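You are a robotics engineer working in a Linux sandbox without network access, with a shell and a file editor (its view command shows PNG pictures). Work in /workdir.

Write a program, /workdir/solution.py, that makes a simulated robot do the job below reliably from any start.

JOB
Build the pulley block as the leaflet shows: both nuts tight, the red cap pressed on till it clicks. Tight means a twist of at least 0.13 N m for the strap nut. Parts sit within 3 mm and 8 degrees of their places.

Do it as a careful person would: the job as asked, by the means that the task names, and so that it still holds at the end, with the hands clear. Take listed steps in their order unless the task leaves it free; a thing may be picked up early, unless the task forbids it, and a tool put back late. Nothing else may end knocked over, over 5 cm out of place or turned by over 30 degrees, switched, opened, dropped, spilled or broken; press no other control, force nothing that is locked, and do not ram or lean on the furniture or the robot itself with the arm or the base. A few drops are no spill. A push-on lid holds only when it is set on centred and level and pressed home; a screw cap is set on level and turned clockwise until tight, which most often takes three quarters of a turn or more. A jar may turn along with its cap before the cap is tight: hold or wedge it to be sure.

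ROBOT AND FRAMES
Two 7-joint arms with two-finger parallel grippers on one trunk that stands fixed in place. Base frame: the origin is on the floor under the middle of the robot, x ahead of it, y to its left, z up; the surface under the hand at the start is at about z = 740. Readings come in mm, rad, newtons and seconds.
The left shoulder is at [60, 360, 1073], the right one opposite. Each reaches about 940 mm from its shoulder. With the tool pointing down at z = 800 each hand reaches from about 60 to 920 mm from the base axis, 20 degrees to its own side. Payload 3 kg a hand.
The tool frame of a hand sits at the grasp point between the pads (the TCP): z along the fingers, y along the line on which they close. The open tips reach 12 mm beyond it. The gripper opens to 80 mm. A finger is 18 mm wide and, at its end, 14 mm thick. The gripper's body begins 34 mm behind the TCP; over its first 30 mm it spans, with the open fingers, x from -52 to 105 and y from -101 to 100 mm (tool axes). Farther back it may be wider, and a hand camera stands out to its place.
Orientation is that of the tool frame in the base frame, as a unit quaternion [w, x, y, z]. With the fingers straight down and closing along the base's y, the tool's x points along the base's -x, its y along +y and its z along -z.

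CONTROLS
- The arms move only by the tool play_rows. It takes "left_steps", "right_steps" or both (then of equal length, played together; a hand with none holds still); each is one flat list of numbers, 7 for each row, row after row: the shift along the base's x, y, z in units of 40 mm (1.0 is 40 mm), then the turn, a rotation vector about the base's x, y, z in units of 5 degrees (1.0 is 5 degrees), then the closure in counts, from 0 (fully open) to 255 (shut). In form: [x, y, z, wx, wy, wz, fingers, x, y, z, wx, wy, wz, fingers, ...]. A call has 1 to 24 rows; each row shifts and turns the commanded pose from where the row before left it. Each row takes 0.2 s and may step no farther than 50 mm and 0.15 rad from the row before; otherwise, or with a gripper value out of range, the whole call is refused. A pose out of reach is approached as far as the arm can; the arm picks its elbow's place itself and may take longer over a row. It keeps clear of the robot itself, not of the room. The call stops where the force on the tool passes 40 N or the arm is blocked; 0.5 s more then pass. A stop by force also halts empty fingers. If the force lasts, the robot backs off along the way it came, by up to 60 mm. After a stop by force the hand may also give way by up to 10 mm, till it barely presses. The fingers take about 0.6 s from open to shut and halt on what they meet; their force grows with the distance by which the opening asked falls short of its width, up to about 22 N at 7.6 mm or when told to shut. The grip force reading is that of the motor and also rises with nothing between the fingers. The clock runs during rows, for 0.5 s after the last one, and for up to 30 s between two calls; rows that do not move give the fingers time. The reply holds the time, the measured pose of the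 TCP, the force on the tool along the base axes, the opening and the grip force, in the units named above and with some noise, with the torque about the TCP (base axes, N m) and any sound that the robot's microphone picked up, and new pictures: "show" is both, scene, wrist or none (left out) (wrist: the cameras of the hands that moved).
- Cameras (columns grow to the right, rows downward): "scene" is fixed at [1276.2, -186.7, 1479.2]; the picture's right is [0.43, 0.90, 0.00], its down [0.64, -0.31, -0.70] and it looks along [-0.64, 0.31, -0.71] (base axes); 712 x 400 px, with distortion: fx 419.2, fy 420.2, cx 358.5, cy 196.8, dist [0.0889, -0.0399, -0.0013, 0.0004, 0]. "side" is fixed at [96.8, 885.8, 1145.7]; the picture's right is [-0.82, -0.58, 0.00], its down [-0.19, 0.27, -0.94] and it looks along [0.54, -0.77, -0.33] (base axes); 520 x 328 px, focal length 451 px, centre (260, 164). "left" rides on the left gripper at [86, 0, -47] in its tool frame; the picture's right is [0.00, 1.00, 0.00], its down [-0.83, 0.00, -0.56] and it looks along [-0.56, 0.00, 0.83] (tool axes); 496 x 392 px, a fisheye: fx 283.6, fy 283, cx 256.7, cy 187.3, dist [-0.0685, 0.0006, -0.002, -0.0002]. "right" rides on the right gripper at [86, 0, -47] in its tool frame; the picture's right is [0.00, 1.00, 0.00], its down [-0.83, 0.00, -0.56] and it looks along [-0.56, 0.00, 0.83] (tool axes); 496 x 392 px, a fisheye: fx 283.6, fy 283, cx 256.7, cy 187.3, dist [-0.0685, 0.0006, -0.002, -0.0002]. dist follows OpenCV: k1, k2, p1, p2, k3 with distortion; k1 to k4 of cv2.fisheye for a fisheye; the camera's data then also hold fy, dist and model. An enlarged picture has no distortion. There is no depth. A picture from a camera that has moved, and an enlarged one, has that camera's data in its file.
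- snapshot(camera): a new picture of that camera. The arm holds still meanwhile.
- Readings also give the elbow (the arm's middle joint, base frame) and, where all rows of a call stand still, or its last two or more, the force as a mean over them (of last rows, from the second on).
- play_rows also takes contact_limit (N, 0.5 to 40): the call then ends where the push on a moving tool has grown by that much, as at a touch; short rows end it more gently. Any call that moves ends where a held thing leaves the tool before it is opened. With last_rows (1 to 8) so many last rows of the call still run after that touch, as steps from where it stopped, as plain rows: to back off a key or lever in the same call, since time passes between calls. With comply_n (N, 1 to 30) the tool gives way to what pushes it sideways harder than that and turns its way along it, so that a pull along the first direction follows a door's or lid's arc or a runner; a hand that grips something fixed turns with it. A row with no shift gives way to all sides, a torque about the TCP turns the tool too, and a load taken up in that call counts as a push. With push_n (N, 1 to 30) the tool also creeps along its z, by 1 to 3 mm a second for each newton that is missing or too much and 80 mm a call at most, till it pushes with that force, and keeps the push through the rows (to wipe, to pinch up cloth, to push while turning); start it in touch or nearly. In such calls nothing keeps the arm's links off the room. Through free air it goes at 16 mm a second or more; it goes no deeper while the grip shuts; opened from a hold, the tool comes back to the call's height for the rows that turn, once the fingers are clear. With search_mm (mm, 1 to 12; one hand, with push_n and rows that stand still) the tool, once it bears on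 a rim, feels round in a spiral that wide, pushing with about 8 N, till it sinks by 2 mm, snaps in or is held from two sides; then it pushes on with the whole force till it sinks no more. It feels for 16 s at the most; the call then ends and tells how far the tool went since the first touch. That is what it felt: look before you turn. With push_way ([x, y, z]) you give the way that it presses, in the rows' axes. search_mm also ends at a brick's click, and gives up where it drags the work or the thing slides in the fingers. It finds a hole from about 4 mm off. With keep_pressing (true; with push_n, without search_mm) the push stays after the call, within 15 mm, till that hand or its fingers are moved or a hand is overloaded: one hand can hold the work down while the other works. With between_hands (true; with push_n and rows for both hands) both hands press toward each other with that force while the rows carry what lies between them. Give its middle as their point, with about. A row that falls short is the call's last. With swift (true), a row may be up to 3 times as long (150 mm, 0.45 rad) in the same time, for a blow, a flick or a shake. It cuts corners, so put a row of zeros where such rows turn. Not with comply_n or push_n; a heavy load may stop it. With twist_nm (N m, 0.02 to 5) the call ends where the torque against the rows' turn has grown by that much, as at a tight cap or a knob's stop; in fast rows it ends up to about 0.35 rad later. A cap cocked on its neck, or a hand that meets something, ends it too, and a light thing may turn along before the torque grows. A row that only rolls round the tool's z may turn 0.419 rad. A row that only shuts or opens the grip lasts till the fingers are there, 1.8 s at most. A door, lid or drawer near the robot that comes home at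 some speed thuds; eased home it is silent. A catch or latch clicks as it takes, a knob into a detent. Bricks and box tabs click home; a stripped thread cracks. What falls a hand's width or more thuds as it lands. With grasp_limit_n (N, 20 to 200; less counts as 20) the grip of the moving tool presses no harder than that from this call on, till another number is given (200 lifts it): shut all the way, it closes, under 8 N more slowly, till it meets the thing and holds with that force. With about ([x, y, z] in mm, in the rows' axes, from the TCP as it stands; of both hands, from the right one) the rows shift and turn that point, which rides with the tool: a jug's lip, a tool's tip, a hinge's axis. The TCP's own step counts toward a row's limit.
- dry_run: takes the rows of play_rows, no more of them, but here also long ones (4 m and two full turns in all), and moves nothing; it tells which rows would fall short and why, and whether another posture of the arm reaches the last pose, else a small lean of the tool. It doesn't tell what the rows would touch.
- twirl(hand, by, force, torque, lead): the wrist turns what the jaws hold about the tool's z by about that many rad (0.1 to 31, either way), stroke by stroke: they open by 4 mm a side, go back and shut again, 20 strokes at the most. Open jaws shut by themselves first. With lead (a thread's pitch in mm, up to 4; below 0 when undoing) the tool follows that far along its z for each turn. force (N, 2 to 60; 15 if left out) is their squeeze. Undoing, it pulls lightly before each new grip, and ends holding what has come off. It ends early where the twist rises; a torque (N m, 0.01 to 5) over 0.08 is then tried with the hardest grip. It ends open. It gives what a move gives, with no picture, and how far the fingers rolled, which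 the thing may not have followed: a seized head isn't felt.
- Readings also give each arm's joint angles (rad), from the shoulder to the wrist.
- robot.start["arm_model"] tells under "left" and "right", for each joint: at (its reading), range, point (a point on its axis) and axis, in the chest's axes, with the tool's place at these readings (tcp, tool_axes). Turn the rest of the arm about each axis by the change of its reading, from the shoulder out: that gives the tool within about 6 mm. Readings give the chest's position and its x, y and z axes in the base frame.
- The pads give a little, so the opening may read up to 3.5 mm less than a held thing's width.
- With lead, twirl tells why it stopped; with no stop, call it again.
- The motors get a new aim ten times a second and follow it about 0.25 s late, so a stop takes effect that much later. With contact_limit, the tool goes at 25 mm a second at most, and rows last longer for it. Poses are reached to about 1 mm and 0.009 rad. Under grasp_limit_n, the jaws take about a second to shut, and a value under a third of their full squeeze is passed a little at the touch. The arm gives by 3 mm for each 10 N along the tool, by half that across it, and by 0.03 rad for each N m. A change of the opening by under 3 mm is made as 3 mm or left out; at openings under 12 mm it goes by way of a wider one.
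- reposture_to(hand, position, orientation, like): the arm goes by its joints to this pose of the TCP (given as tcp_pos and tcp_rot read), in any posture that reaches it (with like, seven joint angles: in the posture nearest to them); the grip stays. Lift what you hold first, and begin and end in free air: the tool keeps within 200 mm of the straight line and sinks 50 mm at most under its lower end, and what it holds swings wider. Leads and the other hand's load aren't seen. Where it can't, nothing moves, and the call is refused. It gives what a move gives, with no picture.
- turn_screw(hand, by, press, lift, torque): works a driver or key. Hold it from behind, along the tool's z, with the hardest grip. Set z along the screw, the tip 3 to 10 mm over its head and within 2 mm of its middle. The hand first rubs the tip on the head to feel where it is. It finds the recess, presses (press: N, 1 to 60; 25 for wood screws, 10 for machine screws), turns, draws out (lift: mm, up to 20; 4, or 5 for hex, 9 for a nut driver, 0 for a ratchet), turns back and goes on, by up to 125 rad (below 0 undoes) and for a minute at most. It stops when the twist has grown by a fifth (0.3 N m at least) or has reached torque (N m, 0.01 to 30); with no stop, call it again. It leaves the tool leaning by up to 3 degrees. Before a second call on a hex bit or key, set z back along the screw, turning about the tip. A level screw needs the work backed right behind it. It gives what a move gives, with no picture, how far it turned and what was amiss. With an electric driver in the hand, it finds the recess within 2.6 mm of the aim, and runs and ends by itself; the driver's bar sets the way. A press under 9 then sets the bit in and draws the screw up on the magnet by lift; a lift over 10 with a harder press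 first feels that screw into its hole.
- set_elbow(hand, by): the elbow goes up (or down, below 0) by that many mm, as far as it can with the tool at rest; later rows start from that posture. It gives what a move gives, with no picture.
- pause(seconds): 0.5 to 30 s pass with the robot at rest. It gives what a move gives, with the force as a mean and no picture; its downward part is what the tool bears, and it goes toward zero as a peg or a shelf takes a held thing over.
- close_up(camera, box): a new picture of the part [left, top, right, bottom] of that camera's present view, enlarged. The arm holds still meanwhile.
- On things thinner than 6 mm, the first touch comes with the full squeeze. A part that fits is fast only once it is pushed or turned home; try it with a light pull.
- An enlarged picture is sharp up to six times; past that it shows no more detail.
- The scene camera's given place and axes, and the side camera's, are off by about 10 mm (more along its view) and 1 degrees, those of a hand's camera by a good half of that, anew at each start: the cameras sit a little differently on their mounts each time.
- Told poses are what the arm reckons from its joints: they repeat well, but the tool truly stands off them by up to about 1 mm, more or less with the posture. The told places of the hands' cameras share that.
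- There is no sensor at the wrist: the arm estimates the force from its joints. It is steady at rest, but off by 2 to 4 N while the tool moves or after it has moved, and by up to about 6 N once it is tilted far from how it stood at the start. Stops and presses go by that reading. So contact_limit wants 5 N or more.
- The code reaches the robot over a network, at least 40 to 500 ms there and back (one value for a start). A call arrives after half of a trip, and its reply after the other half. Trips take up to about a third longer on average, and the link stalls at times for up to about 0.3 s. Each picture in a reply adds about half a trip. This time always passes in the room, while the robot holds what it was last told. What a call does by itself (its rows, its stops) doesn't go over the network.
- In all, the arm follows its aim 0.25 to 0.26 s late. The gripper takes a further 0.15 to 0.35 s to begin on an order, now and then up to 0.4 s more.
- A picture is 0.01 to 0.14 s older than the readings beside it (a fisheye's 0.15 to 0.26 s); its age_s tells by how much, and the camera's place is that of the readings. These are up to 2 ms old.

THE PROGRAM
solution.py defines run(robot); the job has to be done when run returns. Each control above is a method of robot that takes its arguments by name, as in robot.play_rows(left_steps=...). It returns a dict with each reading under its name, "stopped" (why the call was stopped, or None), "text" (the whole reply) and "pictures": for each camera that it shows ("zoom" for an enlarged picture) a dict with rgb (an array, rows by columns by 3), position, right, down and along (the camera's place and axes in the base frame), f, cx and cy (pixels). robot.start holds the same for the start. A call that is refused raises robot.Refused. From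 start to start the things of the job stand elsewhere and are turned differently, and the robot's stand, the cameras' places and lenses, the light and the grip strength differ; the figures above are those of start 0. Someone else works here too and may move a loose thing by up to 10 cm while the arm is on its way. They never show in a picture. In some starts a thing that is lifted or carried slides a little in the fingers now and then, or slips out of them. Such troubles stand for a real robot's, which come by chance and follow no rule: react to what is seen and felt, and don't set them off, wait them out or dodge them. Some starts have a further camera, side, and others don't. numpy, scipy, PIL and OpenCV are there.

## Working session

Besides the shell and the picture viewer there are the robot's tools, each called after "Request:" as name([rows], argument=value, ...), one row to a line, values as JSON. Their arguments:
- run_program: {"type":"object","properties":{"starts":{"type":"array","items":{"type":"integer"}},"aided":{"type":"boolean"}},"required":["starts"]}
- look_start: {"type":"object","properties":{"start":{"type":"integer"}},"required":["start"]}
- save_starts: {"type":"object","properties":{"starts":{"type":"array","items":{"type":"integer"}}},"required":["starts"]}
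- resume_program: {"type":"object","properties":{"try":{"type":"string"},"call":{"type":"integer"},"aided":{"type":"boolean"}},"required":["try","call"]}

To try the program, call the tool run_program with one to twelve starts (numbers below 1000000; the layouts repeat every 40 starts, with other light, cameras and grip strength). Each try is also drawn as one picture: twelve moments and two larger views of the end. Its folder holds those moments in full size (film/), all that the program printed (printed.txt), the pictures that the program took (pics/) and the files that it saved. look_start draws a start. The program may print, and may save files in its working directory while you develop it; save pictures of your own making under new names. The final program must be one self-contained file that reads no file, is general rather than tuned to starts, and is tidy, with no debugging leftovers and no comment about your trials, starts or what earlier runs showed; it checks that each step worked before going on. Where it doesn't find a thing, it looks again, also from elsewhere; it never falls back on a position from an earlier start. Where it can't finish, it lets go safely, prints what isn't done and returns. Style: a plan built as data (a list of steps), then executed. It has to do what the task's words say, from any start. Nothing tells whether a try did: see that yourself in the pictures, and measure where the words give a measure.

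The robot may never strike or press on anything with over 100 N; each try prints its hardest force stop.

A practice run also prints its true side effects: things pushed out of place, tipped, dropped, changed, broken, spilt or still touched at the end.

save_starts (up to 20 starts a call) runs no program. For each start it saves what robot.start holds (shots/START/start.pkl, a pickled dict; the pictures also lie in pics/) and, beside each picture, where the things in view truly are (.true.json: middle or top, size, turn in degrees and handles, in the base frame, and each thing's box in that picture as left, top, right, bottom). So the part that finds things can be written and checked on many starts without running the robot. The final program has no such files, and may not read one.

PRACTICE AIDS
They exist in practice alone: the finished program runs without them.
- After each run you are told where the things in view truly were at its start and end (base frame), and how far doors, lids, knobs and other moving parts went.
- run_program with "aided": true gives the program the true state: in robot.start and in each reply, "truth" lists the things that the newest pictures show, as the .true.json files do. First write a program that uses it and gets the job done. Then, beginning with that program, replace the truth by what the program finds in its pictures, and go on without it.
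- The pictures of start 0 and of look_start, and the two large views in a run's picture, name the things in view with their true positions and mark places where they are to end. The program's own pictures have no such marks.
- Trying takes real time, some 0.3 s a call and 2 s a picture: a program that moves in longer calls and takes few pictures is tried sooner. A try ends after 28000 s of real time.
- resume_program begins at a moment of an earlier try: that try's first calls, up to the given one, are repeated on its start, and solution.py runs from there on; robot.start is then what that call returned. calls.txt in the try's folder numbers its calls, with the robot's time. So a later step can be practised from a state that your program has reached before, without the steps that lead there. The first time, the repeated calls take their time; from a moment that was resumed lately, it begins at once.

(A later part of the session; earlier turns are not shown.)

View /tmp/a.png

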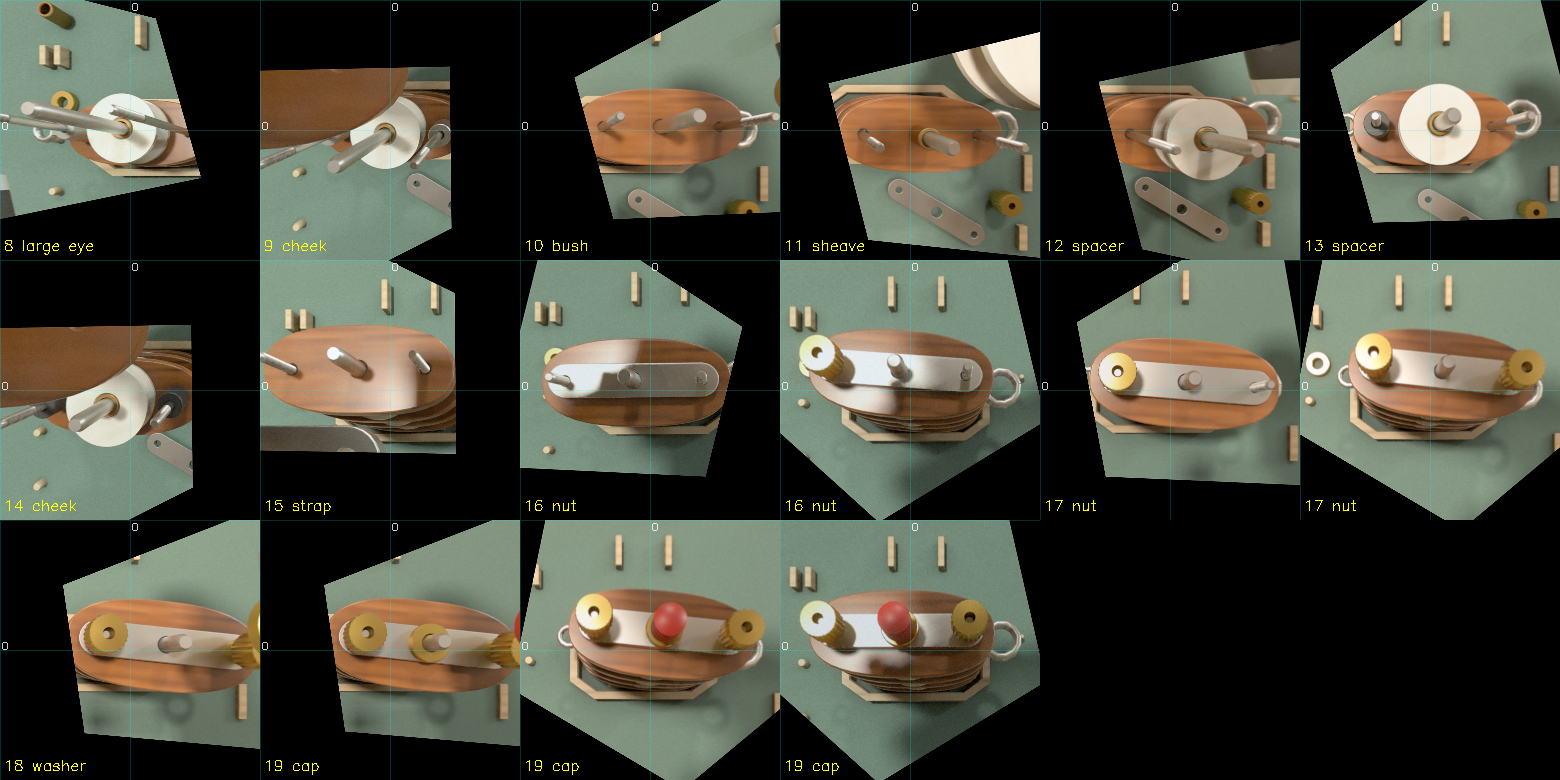

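```bash
cd /workdir && ls && wc -l src/*.py && cat src/k_builder.py
```

```text
__pycache__
build.sh
dev
kit.py
lib.py
mont.py
pics
py
runs
shots
solution.py
src
src_v23
src_v24
src_v25
src_v26
start0
truth.py
   110 src/a_geometry.py
   115 src/b_shapes.py
   167 src/c_parts.py
   248 src/d_vision.py
   187 src/e_arm.py
   133 src/f_bench.py
   212 src/g_finding.py
    69 src/h_terrain.py
   265 src/i_planning.py
   211 src/j_scout.py
   383 src/k_builder.py
  2100 total


# ---------------------------------------------------------------- building

MOST_PRESS = 33.0  # N
TIGHT = 0.2  # N m
PITCH = 1.0
PECKS = [(0, 0), (1, 0), (-1, 0), (0, 1), (0, -1)]


def last_step(name):
    return [step for step in PLAN if step.name == name][-1]


class Handler(Scout):
    """Takes parts up, carries them and lets them go."""
    errand = None  # the move for which a part was last taken up

    def choose(self, plan, parts):
        """The move that plan chooses for one of the parts, once the arm that makes it has had a close look."""
        move, looked = plan(parts), []
        if not move:
            for part in parts:
                self.examine(self.nearer(part.middle), part)
            move = plan(parts)
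        while move and (move.arm, move.part) not in looked:
            looked.append((move.arm, move.part))
            self.examine(move.arm, move.part, [shifted(move.pick, 85 * UP)])
            move = plan([move.part]) or plan(parts)
        return move

    def take(self, move):
        """Grasps the part of a move; False where it does not come between the pads."""
        arm, part, grip, above = move.arm, move.part, move.grip, shifted(move.pick, 22 * UP)
        self.park(but=arm)
        arm.grip(grip.opening)
        if self.route(arm, above, CLOSE) and (part.failures or part.threaded or self.still_there(arm, part)):
            arm.trim(above)
            arm.move(move.pick, stride=4, contact_limit=TOUCH)
        if arm.at(move.pick):
            arm.grip(0)
            if grip.width - 5 < arm.width < grip.width + 2:
                arm.load, self.errand = Part(part.name, inverse(arm.tool) @ move.frame), move
                self.bench.loose.remove(part)
                self.link.sounds.clear()
                return True
            arm.grip(grip.opening)
        self.bench.shunned.append(move.pick)
        part.failures += 1
        return False

    def fetch(self, move):
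        """Takes up a loose part; where that fails, it sees at once what has become of it."""
        if self.take(move):
            return True
        self.examine(move.arm, move.part, [shifted(move.pick, 85 * UP)])
        return False

    def let_go(self, arm):
        arm.load = None
        arm.grip(arm.width + 10)

    def put_down(self, move):
        arm = move.arm
        put = move.put @ inverse(move.pick) @ move.frame @ inverse(arm.load.pose)
        if not any(self.travel(arm, shifted(put, 18 * UP)) for _ in range(2)):
            if np.linalg.norm((arm.tool - put)[:3, 3]) > 40:
                raise Trouble(f"the {move.part.name} cannot be laid down")
        self.check_hold(arm, arm.move(put, stride=4, contact_limit=TOUCH))
        self.let_go(arm)
        self.bench.loose.append(move.outcome())

    def put_back(self):
        self.put_down(replace(self.errand, put=self.errand.pick, goal=self.errand.frame))

    def in_hand(self, move, step):
        """A planner for the part as the hand holds it now."""
        arm, part = move.arm, move.arm.held()
        return Planner(self.arms, self.bench, part, step, [(arm, move.grip, arm.tool[None], part.pose[None], np.zeros(1))])

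    def set_aside(self, move, step):
        self.bench.shunned.append(move.pick)
        if relay := self.in_hand(move, step).relay():
            self.put_down(relay)
        else:
            self.put_back()

    def move_off(self, part):
        """Lays a part down on a free spot of the mat."""
        move = self.choose(lambda _: Planner(self.arms, self.bench, part, last_step(part.name)).relay(), [part])
        part.failures += not move
        part.weighed = part.failures > 1
        if move and self.fetch(move):
            self.put_down(move)

    def shove(self, planner):
        """Pushes a part along the table with one finger, to where it can be taken; False if there is no such way."""
        if not (found := planner.shove()):
            return False
        arm, start, shift = found
        self.park(but=arm)
        arm.grip(OPENING)
        if self.route(arm, shifted(start, 22 * UP), CLOSE):
            arm.move(start, stride=4, contact_limit=TOUCH)
        if arm.at(start):
            arm.move(shifted(arm.aim, shift), stride=4, contact_limit=1.5 * TOUCH)
            planner.part.pose = shifted(planner.part.pose, (arm.tool - start)[:3, 3] - 7 * unit(shift))
        return True

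    def measure_load(self, arm):
        """Finds the held part between the pads, where it may have slid, tipped or turned."""
        part, pads = arm.held(), carry(arm.tool, PAD_DEPTH * UP)
        view = arm.look(part.middle, part.shape.radius + 8)
        spins = (0,) if part.kind.round or part.kind.flat else range(-18, 19, 6)
        guesses = [pose(pads, about(arm.tool[:3, 1], tip)) @ shifted(part.pose, -pads) @ pose(turn=about(UP, spin))
                   for tip in range(-27, 28, 9) for spin in spins]
        fit = locate(view, part.kind, guesses, 6, [0.7, 0.7, 2, 3, 3, 2], arm.hider([]), tries=3)
        if fit.support > 0.38:
            arm.load.pose = inverse(arm.tool) @ fit.pose
        return fit.support > 0.38

    def measure_pins(self, arm):
        """Finds the base, which has some play in the jig, by its pins. The centre pin alone does not show its turn."""
        bench = self.bench
        view = arm.look(carry(bench.base, (PIN_TOP - 18) * UP), 58)
        screens = bench.stack(bench.built)[3:] + [(arm.load.shape, arm.held().pose)]
        yaws = (0,) if last_step("nut") in bench.built else range(-6, 7, 2)
        guesses = [bench.base @ pose(turn=about(UP, yaw)) for yaw in yaws]
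        fit = align(view, PINS, guesses, 5, [2, 2, 0.6, 0.1, 0.1, 2], arm.hider(screens))
        if fit.support > 0.15:
            bench.base = levelled(fit.pose, fit.pose[2, 3])
        return fit.support > 0.15

    def measure_plates(self, arm):
        """Finds the base by the edges of all its plates."""
        bench, strap = self.bench, last_step("strap")
        guesses = [bench.jig @ pose(turn=about(UP, yaw)) for yaw in range(-8, 9, 2)]
        for turn in (0, 70, -70):
            view = self.watch(arm, Part(strap.name, bench.jig @ strap.place), [], turn=turn, radius=78)
            fit = align(view, PLATES, guesses, 6, [2, 2, 0.6, 0.2, 0.2, 3], arm.hider([]))
            if fit.support > 0.3:
                bench.base = levelled(fit.pose, fit.pose[2, 3])
                return
        raise Trouble("the block does not stand in its jig")

    def lower(self, arm, put, step):
        """Lowers the held part down its pin; where it lands on a rim, it is tried a little to each side."""
        for aside in PECKS:
            over = shifted(put, [*aside, (arm.aim - put)[2, 3] + 2.5 * any(aside)])
            self.check_hold(arm, arm.move(over)) if any(aside) else None
            arm.trim(over)
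            stopped = arm.move(shifted(put, [*aside, 0.4]), stride=4, contact_limit=TOUCH)
            self.check_hold(arm, stopped)
            height = arm.held().pose[2, 3] - self.bench.base[2, 3]
            if height < {"nut": PIN_TOP - 3, "sheave": step.seat + 4 if stopped else PIN_TOP}.get(step.name, PIN_TOP - 4.5):
                return True
        return False

    def bring(self, move, step):
        """Carries the held part over its pin and down it, as far as the hand can follow; False if it won't go on."""
        arm, bench = move.arm, self.bench
        for attempt in range(3):
            put = move.goal @ inverse(arm.load.pose)
            across = unit(put[:3, 1] * [1, 1, 0])
            hovers = [shifted(put, (PIN_TOP + height - step.seat) * UP + aside * across)
                      for aside in np.roll((0, 60, -60), attempt) for height in (40, 60)]
            self.vantage(arm, hovers, TIPS, bench.base, [], 0.8)
            if not self.measure_load(arm) or not self.measure_pins(arm):
                continue
            move = self.in_hand(move, step).direct(near=True)
            if not move:
                return False
            over = shifted(move.goal @ inverse(arm.load.pose), (PIN_TOP + 3 - step.seat) * UP)
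            if not self.route(arm, shifted(over, 8 * UP), CLOSE):
                return False
            self.check_hold(arm, arm.move(over))
            if self.lower(arm, move.put, step):
                return True
            self.check_hold(arm, arm.move(over))
        return False

    def tap(self, planner, place):
        """Frees a part that is cocked on its pin with the fingertips; returns the arm that did it."""
        if not (found := planner.tap()):
            raise Trouble(f"the {planner.part.name} sits wrong and cannot be reached")
        arm, low = found
        self.park(but=arm)
        arm.grip(0)
        if self.route(arm, shifted(low, 20 * UP), CLOSE) and arm.move(low, stride=2, contact_limit=TOUCH):
            arm.move(shifted(arm.aim, (place - planner.part.pose)[:3, 3] * [1, 1, 0]), stride=1)
        return arm

    def lead_home(self, part, step):
        """Takes a part that sits wrong on its pin and leads it to its place; returns the arm that tried."""
        planner = Planner(self.arms, self.bench, part, step)
        move = planner.direct(near=True)
        self.bench.loose.append(part)
        arm = move.arm if move else self.tap(planner, self.bench.base @ step.place)
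        if move and self.take(move):
            level = shifted(move.put, (move.pick - move.put)[2, 3] * UP)
            arm.follow(arm.between(arm.aim, level, 2, 2) + arm.between(level, move.put, 2), contact_limit=TOUCH)
        else:
            self.bench.loose.remove(part)
        return arm


class Builder(Handler):
    """Carries out the steps and checks them."""

    def thread(self, arm):
        self.let_go(arm)
        return True

    def screw(self, arm):
        """Twirls the nut till the twist has risen in two calls running, which turns the block a little too."""
        arm.play([arm.aim] * 8, push_n=4)
        lowest = (self.bench.base + arm.tool - arm.held().pose)[2, 3] + last_step("nut").seat
        arm.load, risen = None, False
        for by in (6.3, 20, 20, 20, 20, 6.3, 6.3):
            reply = self.link.call("twirl", hand=arm.side, by=by, force=15, torque=TIGHT, lead=PITCH)
            arm.aim, arm.opening = arm.tool, arm.width
            before, risen = risen, "twist" in (reply["stopped"] or "")
            if tight := before and risen and abs(reply["fingers rolled"]) < 1.5:
                break
            if arm.tool[2, 3] < lowest - 1:
                arm.move(shifted(arm.aim, (lowest + 1 - arm.aim[2, 3]) * UP))
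        self.measure_plates(arm)
        return tight

    def press(self, arm):
        """Presses the cap on as it is held and, if that is not enough, with the shut fingertips."""
        self.push(arm)
        self.let_go(arm)
        if not self.snapped():
            over = pose(carry(self.bench.base, (PIN_TOP + 40) * UP), arm.aim[:3, :3])
            arm.move(over)
            arm.grip(0)
            arm.move(shifted(over, -25 * UP), stride=4, contact_limit=TOUCH)
            self.push(arm)
        return self.snapped()

    def push(self, arm):
        """Presses down in small steps, giving way to the side, till a snap is heard."""
        rest = arm.reading("force") * [1, 1, 0]
        for _ in range(12):
            force = arm.reading("force") - rest
            if self.snapped() or force[2] > MOST_PRESS or arm.play([shifted(arm.aim, [*0.1 * force[:2], -2])] * 2)["stopped"]:
                break
        arm.move(arm.tool)

    def snapped(self):
        return any("snap" in sound or "click" in sound for sound in self.link.sounds)

    def inspect(self, arm, step):
        """The step's part as it sits on its pin; one that seems to sit wrong is looked at from another side too."""
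        bench, kind, found = self.bench, KINDS[step.name], []
        place, screens = bench.base @ step.place, bench.stack(other for other in bench.built if other != step)[1:]
        guesses = [shifted(place, rise * UP) for rise in np.arange(0, PIN_TOP - step.seat - 2, 3)]
        turns = () if kind.round else itertools.product(*((range(-12, 13, 3), (0,)) if kind.flat else (range(-36, 37, 6), (0, 5))))
        guesses += [place @ pose(turn=about(UP, yaw) @ about((0, 1, 0), droop)) for yaw, droop in turns]
        for turn in (0, 70, -70):
            first = [] if turn else [shifted(arm.aim, max(place[2, 3] + 90 - arm.aim[2, 3], 0) * UP)]
            view = self.watch(arm, Part(step.name, place), screens, first, turn, kind.shape.radius + 22)
            found.append(match(view, step.name, guesses, 2, [0.7, 0.7, 2, 3, 3, 4], arm.hider(screens), tries=3))
            part = max(found, key=lambda part: part.score + 0.1 * self.sits(part, step))
            if part.score > 0.3 and (turn or self.sits(part, step)):
                return replace(part, threaded=True)
        raise Lost(Part(step.name, place))

    def sits(self, part, step):
        off = inverse(self.bench.base @ step.place) @ part.pose
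        return off[2, 3] < 4.5 and part.tilt < 10 and (part.kind.round or abs(heading(off[:3, 0])) < 4.5)

    def finish(self, arm, step):
        """Does the step's action with the part on its pin, and again after leading it home if it sits wrong."""
        done = step.action == "thread"
        for tries_left in (3, 2, 1, 0):
            if arm.load:
                done |= getattr(self, step.action)(arm)
            part = self.inspect(arm, step)
            if done and self.sits(part, step):
                return
            if tries_left:
                arm = self.lead_home(part, step)
        raise Trouble(f"the {step.name} does not sit right")

    def fit(self, move, step):
        """Fits the part that was taken up for this move; False if it had to be laid down again."""
        try:
            if not self.bring(move, step):
                self.set_aside(move, step)
                return False
        except Lost as lost:
            # A part that slips out over its pin may have gone down it.
            if np.linalg.norm((lost.place - carry(move.goal, move.part.shape.middle))[:2]) > 12:
                raise
        self.finish(move.arm, step)
        return True

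    def in_the_way(self, part):
        """Whether this part lies on the block, or the growing block would shut it in before its turn."""
        if self.bench.on_block(part):
            return True
        if part.weighed or np.linalg.norm(part.middle - self.bench.base[:3, 3]) > 170:
            return False
        part.weighed = not Planner(self.arms, self.bench, part, last_step(part.name)).threatened()
        return not part.weighed

    def make_room(self, parts, step):
        """Frees one of the parts that cannot be taken: by moving off a neighbour or, where that is no help, by a shove."""
        bench = self.bench
        planners = [Planner(self.arms, bench, part, step) for part in parts]
        crowded = [planner.part for planner in planners if planner.picks(planner.part, bench.stack(bench.built))]
        gaps = {other: min(gap_between(part, other) for part in crowded) + 30 * other.failures
                for other in bench.loose if crowded and other not in parts}
        if min(gaps.values(), default=np.inf) < 55:
            self.move_off(min(gaps, key=gaps.get))
        elif not any(map(self.shove, planners)):
            raise Trouble(f"the {step.name} cannot be taken where it lies")

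    def advance(self, step):
        """Makes one move toward a step; True once the step is done."""
        bench = self.bench
        if part := next(filter(self.in_the_way, bench.loose), None):
            self.move_off(part)
            return False
        self.search_for(step.name)
        if not (parts := bench.named(step.name)):
            raise Trouble(f"no {step.name} is to be found")
        move = self.choose(lambda some: next_move(self.arms, bench, some, step), parts)
        if not move:
            self.make_room(parts, step)
        elif self.fetch(move):
            if move.final:
                return self.fit(move, step)
            self.put_down(move)
        return False

    def carry_out(self, step):
        for _ in range(14):
            try:
                if self.advance(step):
                    self.bench.built.append(step)
                    return
            except Lost as lost:
                self.search_near(lost.place)
        raise Trouble(f"the {step.name} could not be fitted")

    def square_up(self):
        """Tightening turns the block as far as the jig allows, so it is taken by its top cheek and turned back."""
        bench, step, arm = self.bench, last_step("cheek"), self.busy[0]
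        for tries_left in (3, 2, 1, 0):
            self.measure_plates(arm)
            if np.linalg.norm((bench.base - bench.jig)[:2, 3]) < 1.5 and turn_between(bench.base, bench.jig) < 1.3:
                return
            if tries_left:
                cheek, bench.base = Part(step.name, levelled(bench.base, MAT_TOP) @ step.place), bench.jig
                arm = self.lead_home(cheek, step)
                self.let_go(arm)
        raise Trouble("the block stays a little askew in its jig")

    def withdraw(self):
        """Lays down what is still held and takes the hands away."""
        with contextlib.suppress(Trouble, self.link.robot.Refused):
            if any(arm.load for arm in self.arms):
                self.put_back()
        with contextlib.suppress(Trouble, self.link.robot.Refused):
            if self.bench:
                self.park()


def run(robot):
    builder = Builder(robot)
    try:
        builder.take_bearings()
        for step in PLAN:
            builder.carry_out(step)
        builder.square_up()
        print("The pulley block is built.")
    except (Trouble, robot.Refused) as trouble:
        left = [f"{step.action} the {step.name}" for step in PLAN[len(builder.bench.built) if builder.bench else 0:]]
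        print(f"Stopped: {trouble}. Not done: {', '.join([*left, 'square the block in its jig'])}.")
    builder.withdraw()
```

```bash
cd /workdir && cat src/a_geometry.py src/b_shapes.py src/c_parts.py
```

```text
"""Builds the pulley block of the leaflet with two arms and their hand cameras.

Lengths are in mm and poses are 4 x 4 matrices. The frame of a part has its origin in the middle of its
underside and its z along its bore.
"""
import contextlib
import functools
import itertools
from collections import Counter
from dataclasses import dataclass, field, replace

import cv2
import numpy as np
from scipy.spatial import ConvexHull, KDTree
from scipy.spatial.transform import Rotation

# ---------------------------------------------------------------- poses

UP = np.array([0.0, 0.0, 1.0])


def unit(v):
    v = np.asarray(v, float)
    return v / np.maximum(np.linalg.norm(v, axis=-1, keepdims=True), 1e-12)


def pose(at=(0, 0, 0), turn=None):
    T = np.eye(4)
    T[:3, 3] = at
    if turn is not None:
        T[:3, :3] = turn
    return T


def about(axis, degrees):
    return Rotation.from_rotvec(unit(axis) * np.radians(degrees)).as_matrix()


def rotvec(R):
    return Rotation.from_matrix(R).as_rotvec()


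def inverse(T):
    return pose(-T[:3, :3].T @ T[:3, 3], T[:3, :3].T)


def carry(T, points):
    return np.asarray(points, float) @ T[:3, :3].T + T[:3, 3]


def carry_all(poses, points):
    """The points as each of a stack of poses carries them."""
    return points @ poses[:, :3, :3].transpose(0, 2, 1) + poses[:, None, :3, 3]


def shifted(T, by):
    moved = np.array(T)
    moved[..., :3, 3] += by
    return moved


def twisted(T, twist):
    """T shifted by the first three numbers and turned about its origin by the last three."""
    return pose(T[:3, 3] + twist[:3], Rotation.from_rotvec(twist[3:]).as_matrix() @ T[:3, :3])


def offset_from(start, end):
    """The twist that takes one pose to another."""
    return np.r_[end[:3, 3] - start[:3, 3], rotvec(end[:3, :3] @ start[:3, :3].T)]


def turn_between(a, b):
    """The angle between two poses, or between stacks of poses."""
    return np.degrees(np.arccos(np.clip(((a[..., :3, :3] * b[..., :3, :3]).sum((-2, -1)) - 1) / 2, -1, 1)))


def levelled(T, height):
    return pose([*T[:2, 3], height], about(UP, heading(T[:3, 0])))


def swing(a, b):
    """The shortest turn that takes direction a to direction b."""
    axis = np.cross(a, b)
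    if np.linalg.norm(axis) < 1e-9:
        axis = np.cross(a, [0.3, 0.5, 0.8])
    return about(axis, angle(a, b))


def angle(a, b):
    return float(np.degrees(np.arccos(np.clip(unit(a) @ unit(b), -1, 1))))


def heading(v):
    return np.degrees(np.arctan2(v[..., 1], v[..., 0]))


def lean(T):
    """The angle between the tool's z and straight down, for a pose or a stack of poses."""
    return np.degrees(np.arccos(np.clip(-T[..., 2, 2], -1, 1)))


def wrap(degrees, period=360):
    return (degrees + period / 2) % period - period / 2


def hand_turn(yaw=0.0, pitch=0.0, roll=0.0):
    """Fingers down with the camera toward the robot; a positive pitch lowers the camera."""
    return about(UP, yaw) @ about((1, 0, 0), roll) @ about((0, -1, 0), pitch) @ np.diag([-1.0, 1.0, -1.0])


# ---------------------------------------------------------------- shapes


class Wall:
    """A profile of (offset, z) points swept round a point or a convex outline; side -1 makes it a bore."""

    def __init__(self, profile, at=(0, 0), outline=None, side=1, creases=True):
        self.offset, self.z = np.array(profile, float).T
        self.at, self.side, self.creases, self.outline = np.array(at, float), side, creases, outline
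        if outline is None:
            turns = np.linspace(0, 2 * np.pi, 36 if self.offset.max() < 15 else 72, endpoint=False)
            self.outward = np.c_[np.cos(turns), np.sin(turns)]
            self.path = 0 * self.outward + self.at
        else:
            along = unit(np.roll(outline, -1, 0) - np.roll(outline, 1, 0))
            self.outward = np.c_[along[:, 1], -along[:, 0]]
            self.path = outline + self.at
        self.support = (self.path * self.outward).sum(1)

    def raised(self, by):
        return Wall(np.c_[self.offset, self.z + by], self.at, self.outline, self.side, self.creases)

    def gap(self, points):
        if self.outline is None:
            out = np.hypot(points[..., 0] - self.at[0], points[..., 1] - self.at[1])
        else:
            out = (points[..., :2] @ self.outward[::2].T - self.support[::2]).max(-1)
        return self.side * (out - np.interp(points[..., 2], self.z, self.offset))

    def samples(self):
        """Rows of point, tangent, the normals of the two faces that meet there, and whether they form a crease."""
        out = np.c_[self.outward, np.zeros(len(self.path))]
        along = np.cross(UP, out)
        rings = [np.c_[self.path + o * self.outward, np.full(len(out), z)] for o, z in zip(self.offset, self.z)]
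        slopes = unit(np.c_[np.diff(self.z), -np.diff(self.offset)]) * self.side
        faces = [0 * out - UP] + [a * out + b * UP for a, b in slopes] + [0 * out + UP]
        rows = []
        for ring, below, above in zip(rings, faces, faces[1:]):
            crease = self.creases & ((below * above).sum(1) < 0.9)
            if np.ptp(ring[:, 0]):
                rows.append(np.c_[ring, along, below, above, crease])
        for low, high, face in zip(rings, rings[1:], faces[1:]):
            count = int(np.linalg.norm(high[0] - low[0]) / 1.2) if self.side > 0 else 0
            before, after = face + np.roll(face, 1, 0), face + np.roll(face, -1, 0)
            for share in (np.arange(count) + 0.5) / max(count, 1):
                rows.append(np.c_[low + share * (high - low), unit(high - low), before, after, np.zeros(len(out))])
        return np.vstack(rows)


class Shape:
    """A solid made of pieces, each an outer wall followed by its bores."""

    def __init__(self, *pieces):
        self.pieces = pieces
        rows = np.vstack([wall.samples() for piece in pieces for wall in piece])
        self.points, self.tangents, self.face_a, self.face_b = (rows[:, k:k + 3] for k in (0, 3, 6, 9))
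        self.crease = rows[:, 12] > 0
        self.low, self.high = self.points.min(0), self.points.max(0)
        self.middle = (self.low + self.high) / 2
        self.radius = np.linalg.norm(self.points - self.middle, axis=1).max()
        outer = [piece[0].samples()[:, :3] for piece in pieces]
        self.hulls = [points[ConvexHull(points).vertices] for points in outer]
        outer = np.vstack(outer)
        self.skin = outer[np.unique(np.round(outer / 3), axis=0, return_index=True)[1]]

    def gap(self, points):
        """Roughly the distance to the solid, below zero inside."""
        z = points[..., 2]
        return np.min([np.max([piece[0].z[0] - z, z - piece[0].z[-1]] + [wall.gap(points) for wall in piece], 0)
                       for piece in self.pieces], 0)

    def edges(self, eye):
        """Points and tangents of the creases and contours that can be seen from eye."""
        sight = eye - self.points
        a, b = (self.face_a * sight).sum(1) > 0, (self.face_b * sight).sum(1) > 0
        keep = np.flatnonzero((a != b) | (self.crease & a))
        steps = np.geomspace(0.4, 2 * self.radius, 14)
        rays = self.points[keep, None] + unit(sight[keep])[:, None] * steps[:, None]
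        keep = keep[self.gap(rays).min(1) > -0.1]
        return self.points[keep], self.tangents[keep]


def barrel(radius, height, chamfer, at=(0, 0)):
    return Wall([(radius - chamfer, 0), (radius, chamfer), (radius, height - chamfer), (radius - chamfer, height)], at)


def bore(radius, height, chamfer, at=(0, 0)):
    return Wall([(radius + chamfer, 0), (radius, chamfer), (radius, height - chamfer), (radius + chamfer, height)],
                at, side=-1)


def evenly(outline, count=96):
    closed = np.vstack([outline, outline[:1]])
    run = np.r_[0, np.cumsum(np.linalg.norm(np.diff(closed, axis=0), axis=1))]
    at = np.linspace(0, run[-1], count, endpoint=False)
    return np.c_[np.interp(at, run, closed[:, 0]), np.interp(at, run, closed[:, 1])]


def mirrored(*corners, count=96):
    """The outline whose corners in the first quadrant are given, anticlockwise."""
    half = np.vstack([corners, np.array(corners)[::-1] * [-1, 1]])
    return evenly(np.vstack([half, -half]), count)


def oval(half_length, half_width, power):
    t = np.linspace(0, 2 * np.pi, 720, endpoint=False)
    c = np.c_[np.cos(t), np.sin(t)]
    return evenly(np.sign(c) * np.abs(c) ** (2 / power) * [half_length, half_width])


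def stadium(half_length, radius):
    t = np.linspace(0, 2 * np.pi, 180, endpoint=False) + 0.01
    return evenly(np.c_[radius * np.cos(t) + np.sign(np.cos(t)) * (half_length - radius), radius * np.sin(t)])


# ---------------------------------------------------------------- the parts

PIN_SPACING = 44.0


def tube(radius, height, hole):
    return Shape([barrel(radius, height, 0.5), bore(hole, height, 0.5)])


def plate(outline, height, edge):
    rim = Wall([(-edge, 0), (0, edge), (0, height - edge), (-edge, height)], outline=outline)
    return Shape([rim, bore(5.5, height, 0.4)] + [bore(3.55, height, 0.4, (x, 0)) for x in (PIN_SPACING, -PIN_SPACING)])


def eye(middle, radius, wire):
    t, corners = np.linspace(-np.pi / 2, np.pi / 2, 9), np.radians(np.arange(0, 360, 30))
    loop = evenly(radius * np.c_[np.cos(corners), np.sin(corners)], 72)
    ring = [Wall(np.c_[side * wire * np.cos(t), 7.5 + wire * np.sin(t)], (middle, 0), loop, side, creases=False)
            for side in (1, -1)]
    neck = Wall([(0, 5.2), (0, 9.8)], (12.5, 0), evenly(oval(5.5, 4.9, 20), 40))
    return Shape([barrel(9, 15, 0.5), bore(3.4, 15, 0.5)], ring, [neck])


@dataclass(frozen=True, eq=False)
class Grip:
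    """A way to hold a part: the pads close to width along the y of frame, on a band that runs along its z."""
    width: float
    band: float
    frame: np.ndarray
    cost: float = 0.0
    aside: float = 0.0  # a hand that stands off the middle by this much draws the part over as it shuts

    @property
    def opening(self):
        return min(self.width + 9 + 2 * abs(self.aside), 80)


def round_grips(width, low, high, length=None):
    """Across the bore; a part of this length may lie on its side, and be held by its ends or from rim to rim."""
    grips = [Grip(width, high - low, pose((low + high) / 2 * UP), abs(aside) * 0.6, aside)
             for aside in ((0, -14, 14, -24, 24) if length else (0,))]
    for skew, cost in ((90, 8), (45, 14), (-45, 14)) if length else ():
        turn = about((0, 1, 0), -90) @ about(UP, skew)
        grips.append(Grip(abs(turn[1, 1]) * width + abs(turn[2, 1]) * length, 10, pose(length / 2 * UP, turn), cost))
    return grips


def plate_grips(width, height, places, asides):
    return [Grip(width, height, pose((x, 0, height / 2)), abs(x) / 10 + 8 * bool(aside) + abs(aside) / 3, aside)
            for x in sorted({*places, *np.negative(places)}) for aside in sorted({*asides, *np.negative(asides)})]


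def eye_grips(middle, radius):
    """By the boss, by the ring, or from end to end."""
    return [*(Grip(18, 15, pose((0, 0, 7.5), about(UP, yaw)), abs(yaw) / 10) for yaw in range(-45, 46, 15)),
            Grip(2 * radius, 5, pose((middle, 0, 7.5)), 14),
            Grip(middle + radius + 9, 5, pose(((middle + radius - 9) / 2, 0, 7.5), about(UP, 90)), 14)]


@dataclass(frozen=True, eq=False)
class Kind:
    shape: Shape
    colour: str
    grips: list
    rests: tuple = (0,)  # the tilts about its y at which it may lie
    round: bool = True
    flips: bool = True  # either face may be the top

    @property
    def flat(self):
        return not self.round and len(self.shape.pieces) == 1

    @property
    def over(self):
        """The change of its frame that turns it over."""
        return pose(self.shape.high[2] * UP, about((1, 0, 0), 180))

    @property
    def sides(self):
        return [np.eye(4), self.over] if self.flips else [np.eye(4)]


SHEAVE = Shape([Wall([(28, 0), (28, 1.7), (23.5, 7), (28, 12.3), (28, 14)]), bore(8.4, 14, 1.0)])
NUT = Shape([Wall([(7.5, 0), (7.5, 6), (9.8, 6.01), (10.5, 6.8), (10.8, 7.5), (10.8, 16), (10.55, 16.6), (10.1, 17)]),
             Wall([(3.2, 0), (3.2, 17)], side=-1)])
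CAP = Shape([Wall([(8.9, 0), (9.5, 0.6), (9.5, 8.9), (9.4, 9.2), (9.5, 9.5), (9.5, 12), (5.3, 14.8), (4.6, 15)]),
             Wall([(5.8, 0), (5.1, 0.7), (5.1, 10), (0, 10.01)], side=-1)])
CHEEK, STRAP = plate(oval(63, 29.5, 2.56), 7, 0.6), plate(stadium(55, 11), 4, 0.4)
KINDS = {
    "bush": Kind(tube(8, 14.4, 5.4), "brass", round_grips(16, 0, 14.4, 14.4), (0, 90)),
    "spacer": Kind(tube(9, 15, 3.4), "black", round_grips(18, 0, 15, 15), (0, 90)),
    "washer": Kind(tube(12, 4, 5.4), "brass", round_grips(24, 0, 4)),
    "sheave": Kind(SHEAVE, "pale", round_grips(56, 0, 14), (0, 12)),
    "nut": Kind(NUT, "brass", round_grips(21.4, 7, 17, 17), (0, 90, 180), flips=False),
    "cap": Kind(CAP, "red", round_grips(19, 3, 12, 15), (0, 90, 180), flips=False),
    "cheek": Kind(CHEEK, "teak", plate_grips(59, 7, (0, 22), (0, 6)), round=False),
    "strap": Kind(STRAP, "pale", plate_grips(22, 4, (0, 20, 34, 43), (0, 10, 18)), round=False),
    "large eye": Kind(eye(33, 14, 3.5), "pale", eye_grips(33, 17.5), (-2, 6), round=False),
    "small eye": Kind(eye(27, 8, 2.5), "pale", eye_grips(27, 10.5), (0, 11), round=False),
}

# The base stands in a jig on a mat. The frame of the mat lies on its top, under the centre pin, with x away from the
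# robot. The frame of the base is the same but for its x, which runs along the row of pins to the left.
MAT_TOP, MAT_THICKNESS, MAT_HALF = 749.0, 9.0, np.array([160.0, 350.0])
MAT = Shape([Wall([(0, -MAT_THICKNESS), (0, 0)], outline=mirrored(MAT_HALF, count=204))])
LEAFLET = pose((200, 0, -MAT_THICKNESS), about((0, 1, 0), 25))
LEAFLET_SIZE = np.array([210.0, 300.0])
PIN_TOP = 95.0
PINS, TIPS = (Shape([Wall([(5, low), (5, 92.5), (3.5, PIN_TOP)])],
                    *([Wall([(3, low), (3, 92), (2, 94)], (x, 0))] for x in (PIN_SPACING, -PIN_SPACING)))
              for low in (10.5, 80.5))
FOOT = Shape([Wall([(-0.6, 3.5), (0, 4.1), (0, 9.9), (-0.6, 10.5)], outline=oval(63, 29.5, 2.56))])
JIG = Shape([Wall([(0, 0), (0, 9)], outline=mirrored((73, 21.5), (49.2, 38.9), count=160)),
             Wall([(0, 0), (0, 9)], outline=mirrored((65.5, 16.7), (45.5, 31.3), count=160), side=-1)])
STAND = Shape(*PINS.pieces, *FOOT.pieces, *JIG.pieces)
QUARTER = pose(turn=about(UP, 90))
REST_HEIGHT = 8.0  # of the rests under the plates
# Pegs and rests on the mat: x, y, half the length, half the width, height.
RESTS = np.array([(x, 115.5, 3.5, 3.5, 7) for x in (-110, -55, 0)] + [(x, 196, 2, 2, 7) for x in (-103, -41, 21, 83)]
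                 + [(25, y, 2, 2, 9) for y in (-105, -165)] + [(85, y, 10, 3, 8) for y in (107, 123)]
                 + [(-49, -138, 18, 4, 4), (-114, -132, 12, 4, 5)] + [(110, y, 15, 3, 8) for y in (-26, 26)]
                 + [(x, y, 22, 4, 8) for x in (-105, 0, 105) for y in (-294, -242)])


# ---------------------------------------------------------------- the plan


@dataclass(frozen=True)
class Step:
    """A part goes on a pin, with its underside at the height seat and its x turned by heading from that of the base."""
    action: str
    name: str
    pin: float
    seat: float
    heading: float = 0.0

    @property
    def place(self):
        return pose((self.pin, 0, self.seat), about(UP, self.heading))


LEFT, CENTRE, RIGHT = PIN_SPACING, 0.0, -PIN_SPACING
PLAN = [
    Step("thread", "bush", CENTRE, 10.5),
    Step("thread", "sheave", CENTRE, 10.5),
    Step("thread", "spacer", LEFT, 10.5),
    Step("thread", "spacer", RIGHT, 10.5),
    Step("thread", "cheek", CENTRE, 25.5),
    Step("thread", "bush", CENTRE, 32.5),
    Step("thread", "sheave", CENTRE, 32.5),
    Step("thread", "small eye", LEFT, 32.5),
    Step("thread", "large eye", RIGHT, 32.5, heading=180),
    Step("thread", "cheek", CENTRE, 47.5),
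    Step("thread", "bush", CENTRE, 54.5),
    Step("thread", "sheave", CENTRE, 54.5),
    Step("thread", "spacer", LEFT, 54.5),
    Step("thread", "spacer", RIGHT, 54.5),
    Step("thread", "cheek", CENTRE, 69.5),
    Step("thread", "strap", CENTRE, 76.5),
    Step("screw", "nut", LEFT, 80.5),
    Step("screw", "nut", RIGHT, 80.5),
    Step("thread", "washer", CENTRE, 80.5),
    Step("press", "cap", CENTRE, 85.5),
]
PLATES = Shape(*([KINDS[step.name].shape.pieces[0][0].raised(step.seat)] for step in PLAN if KINDS[step.name].flat))
```

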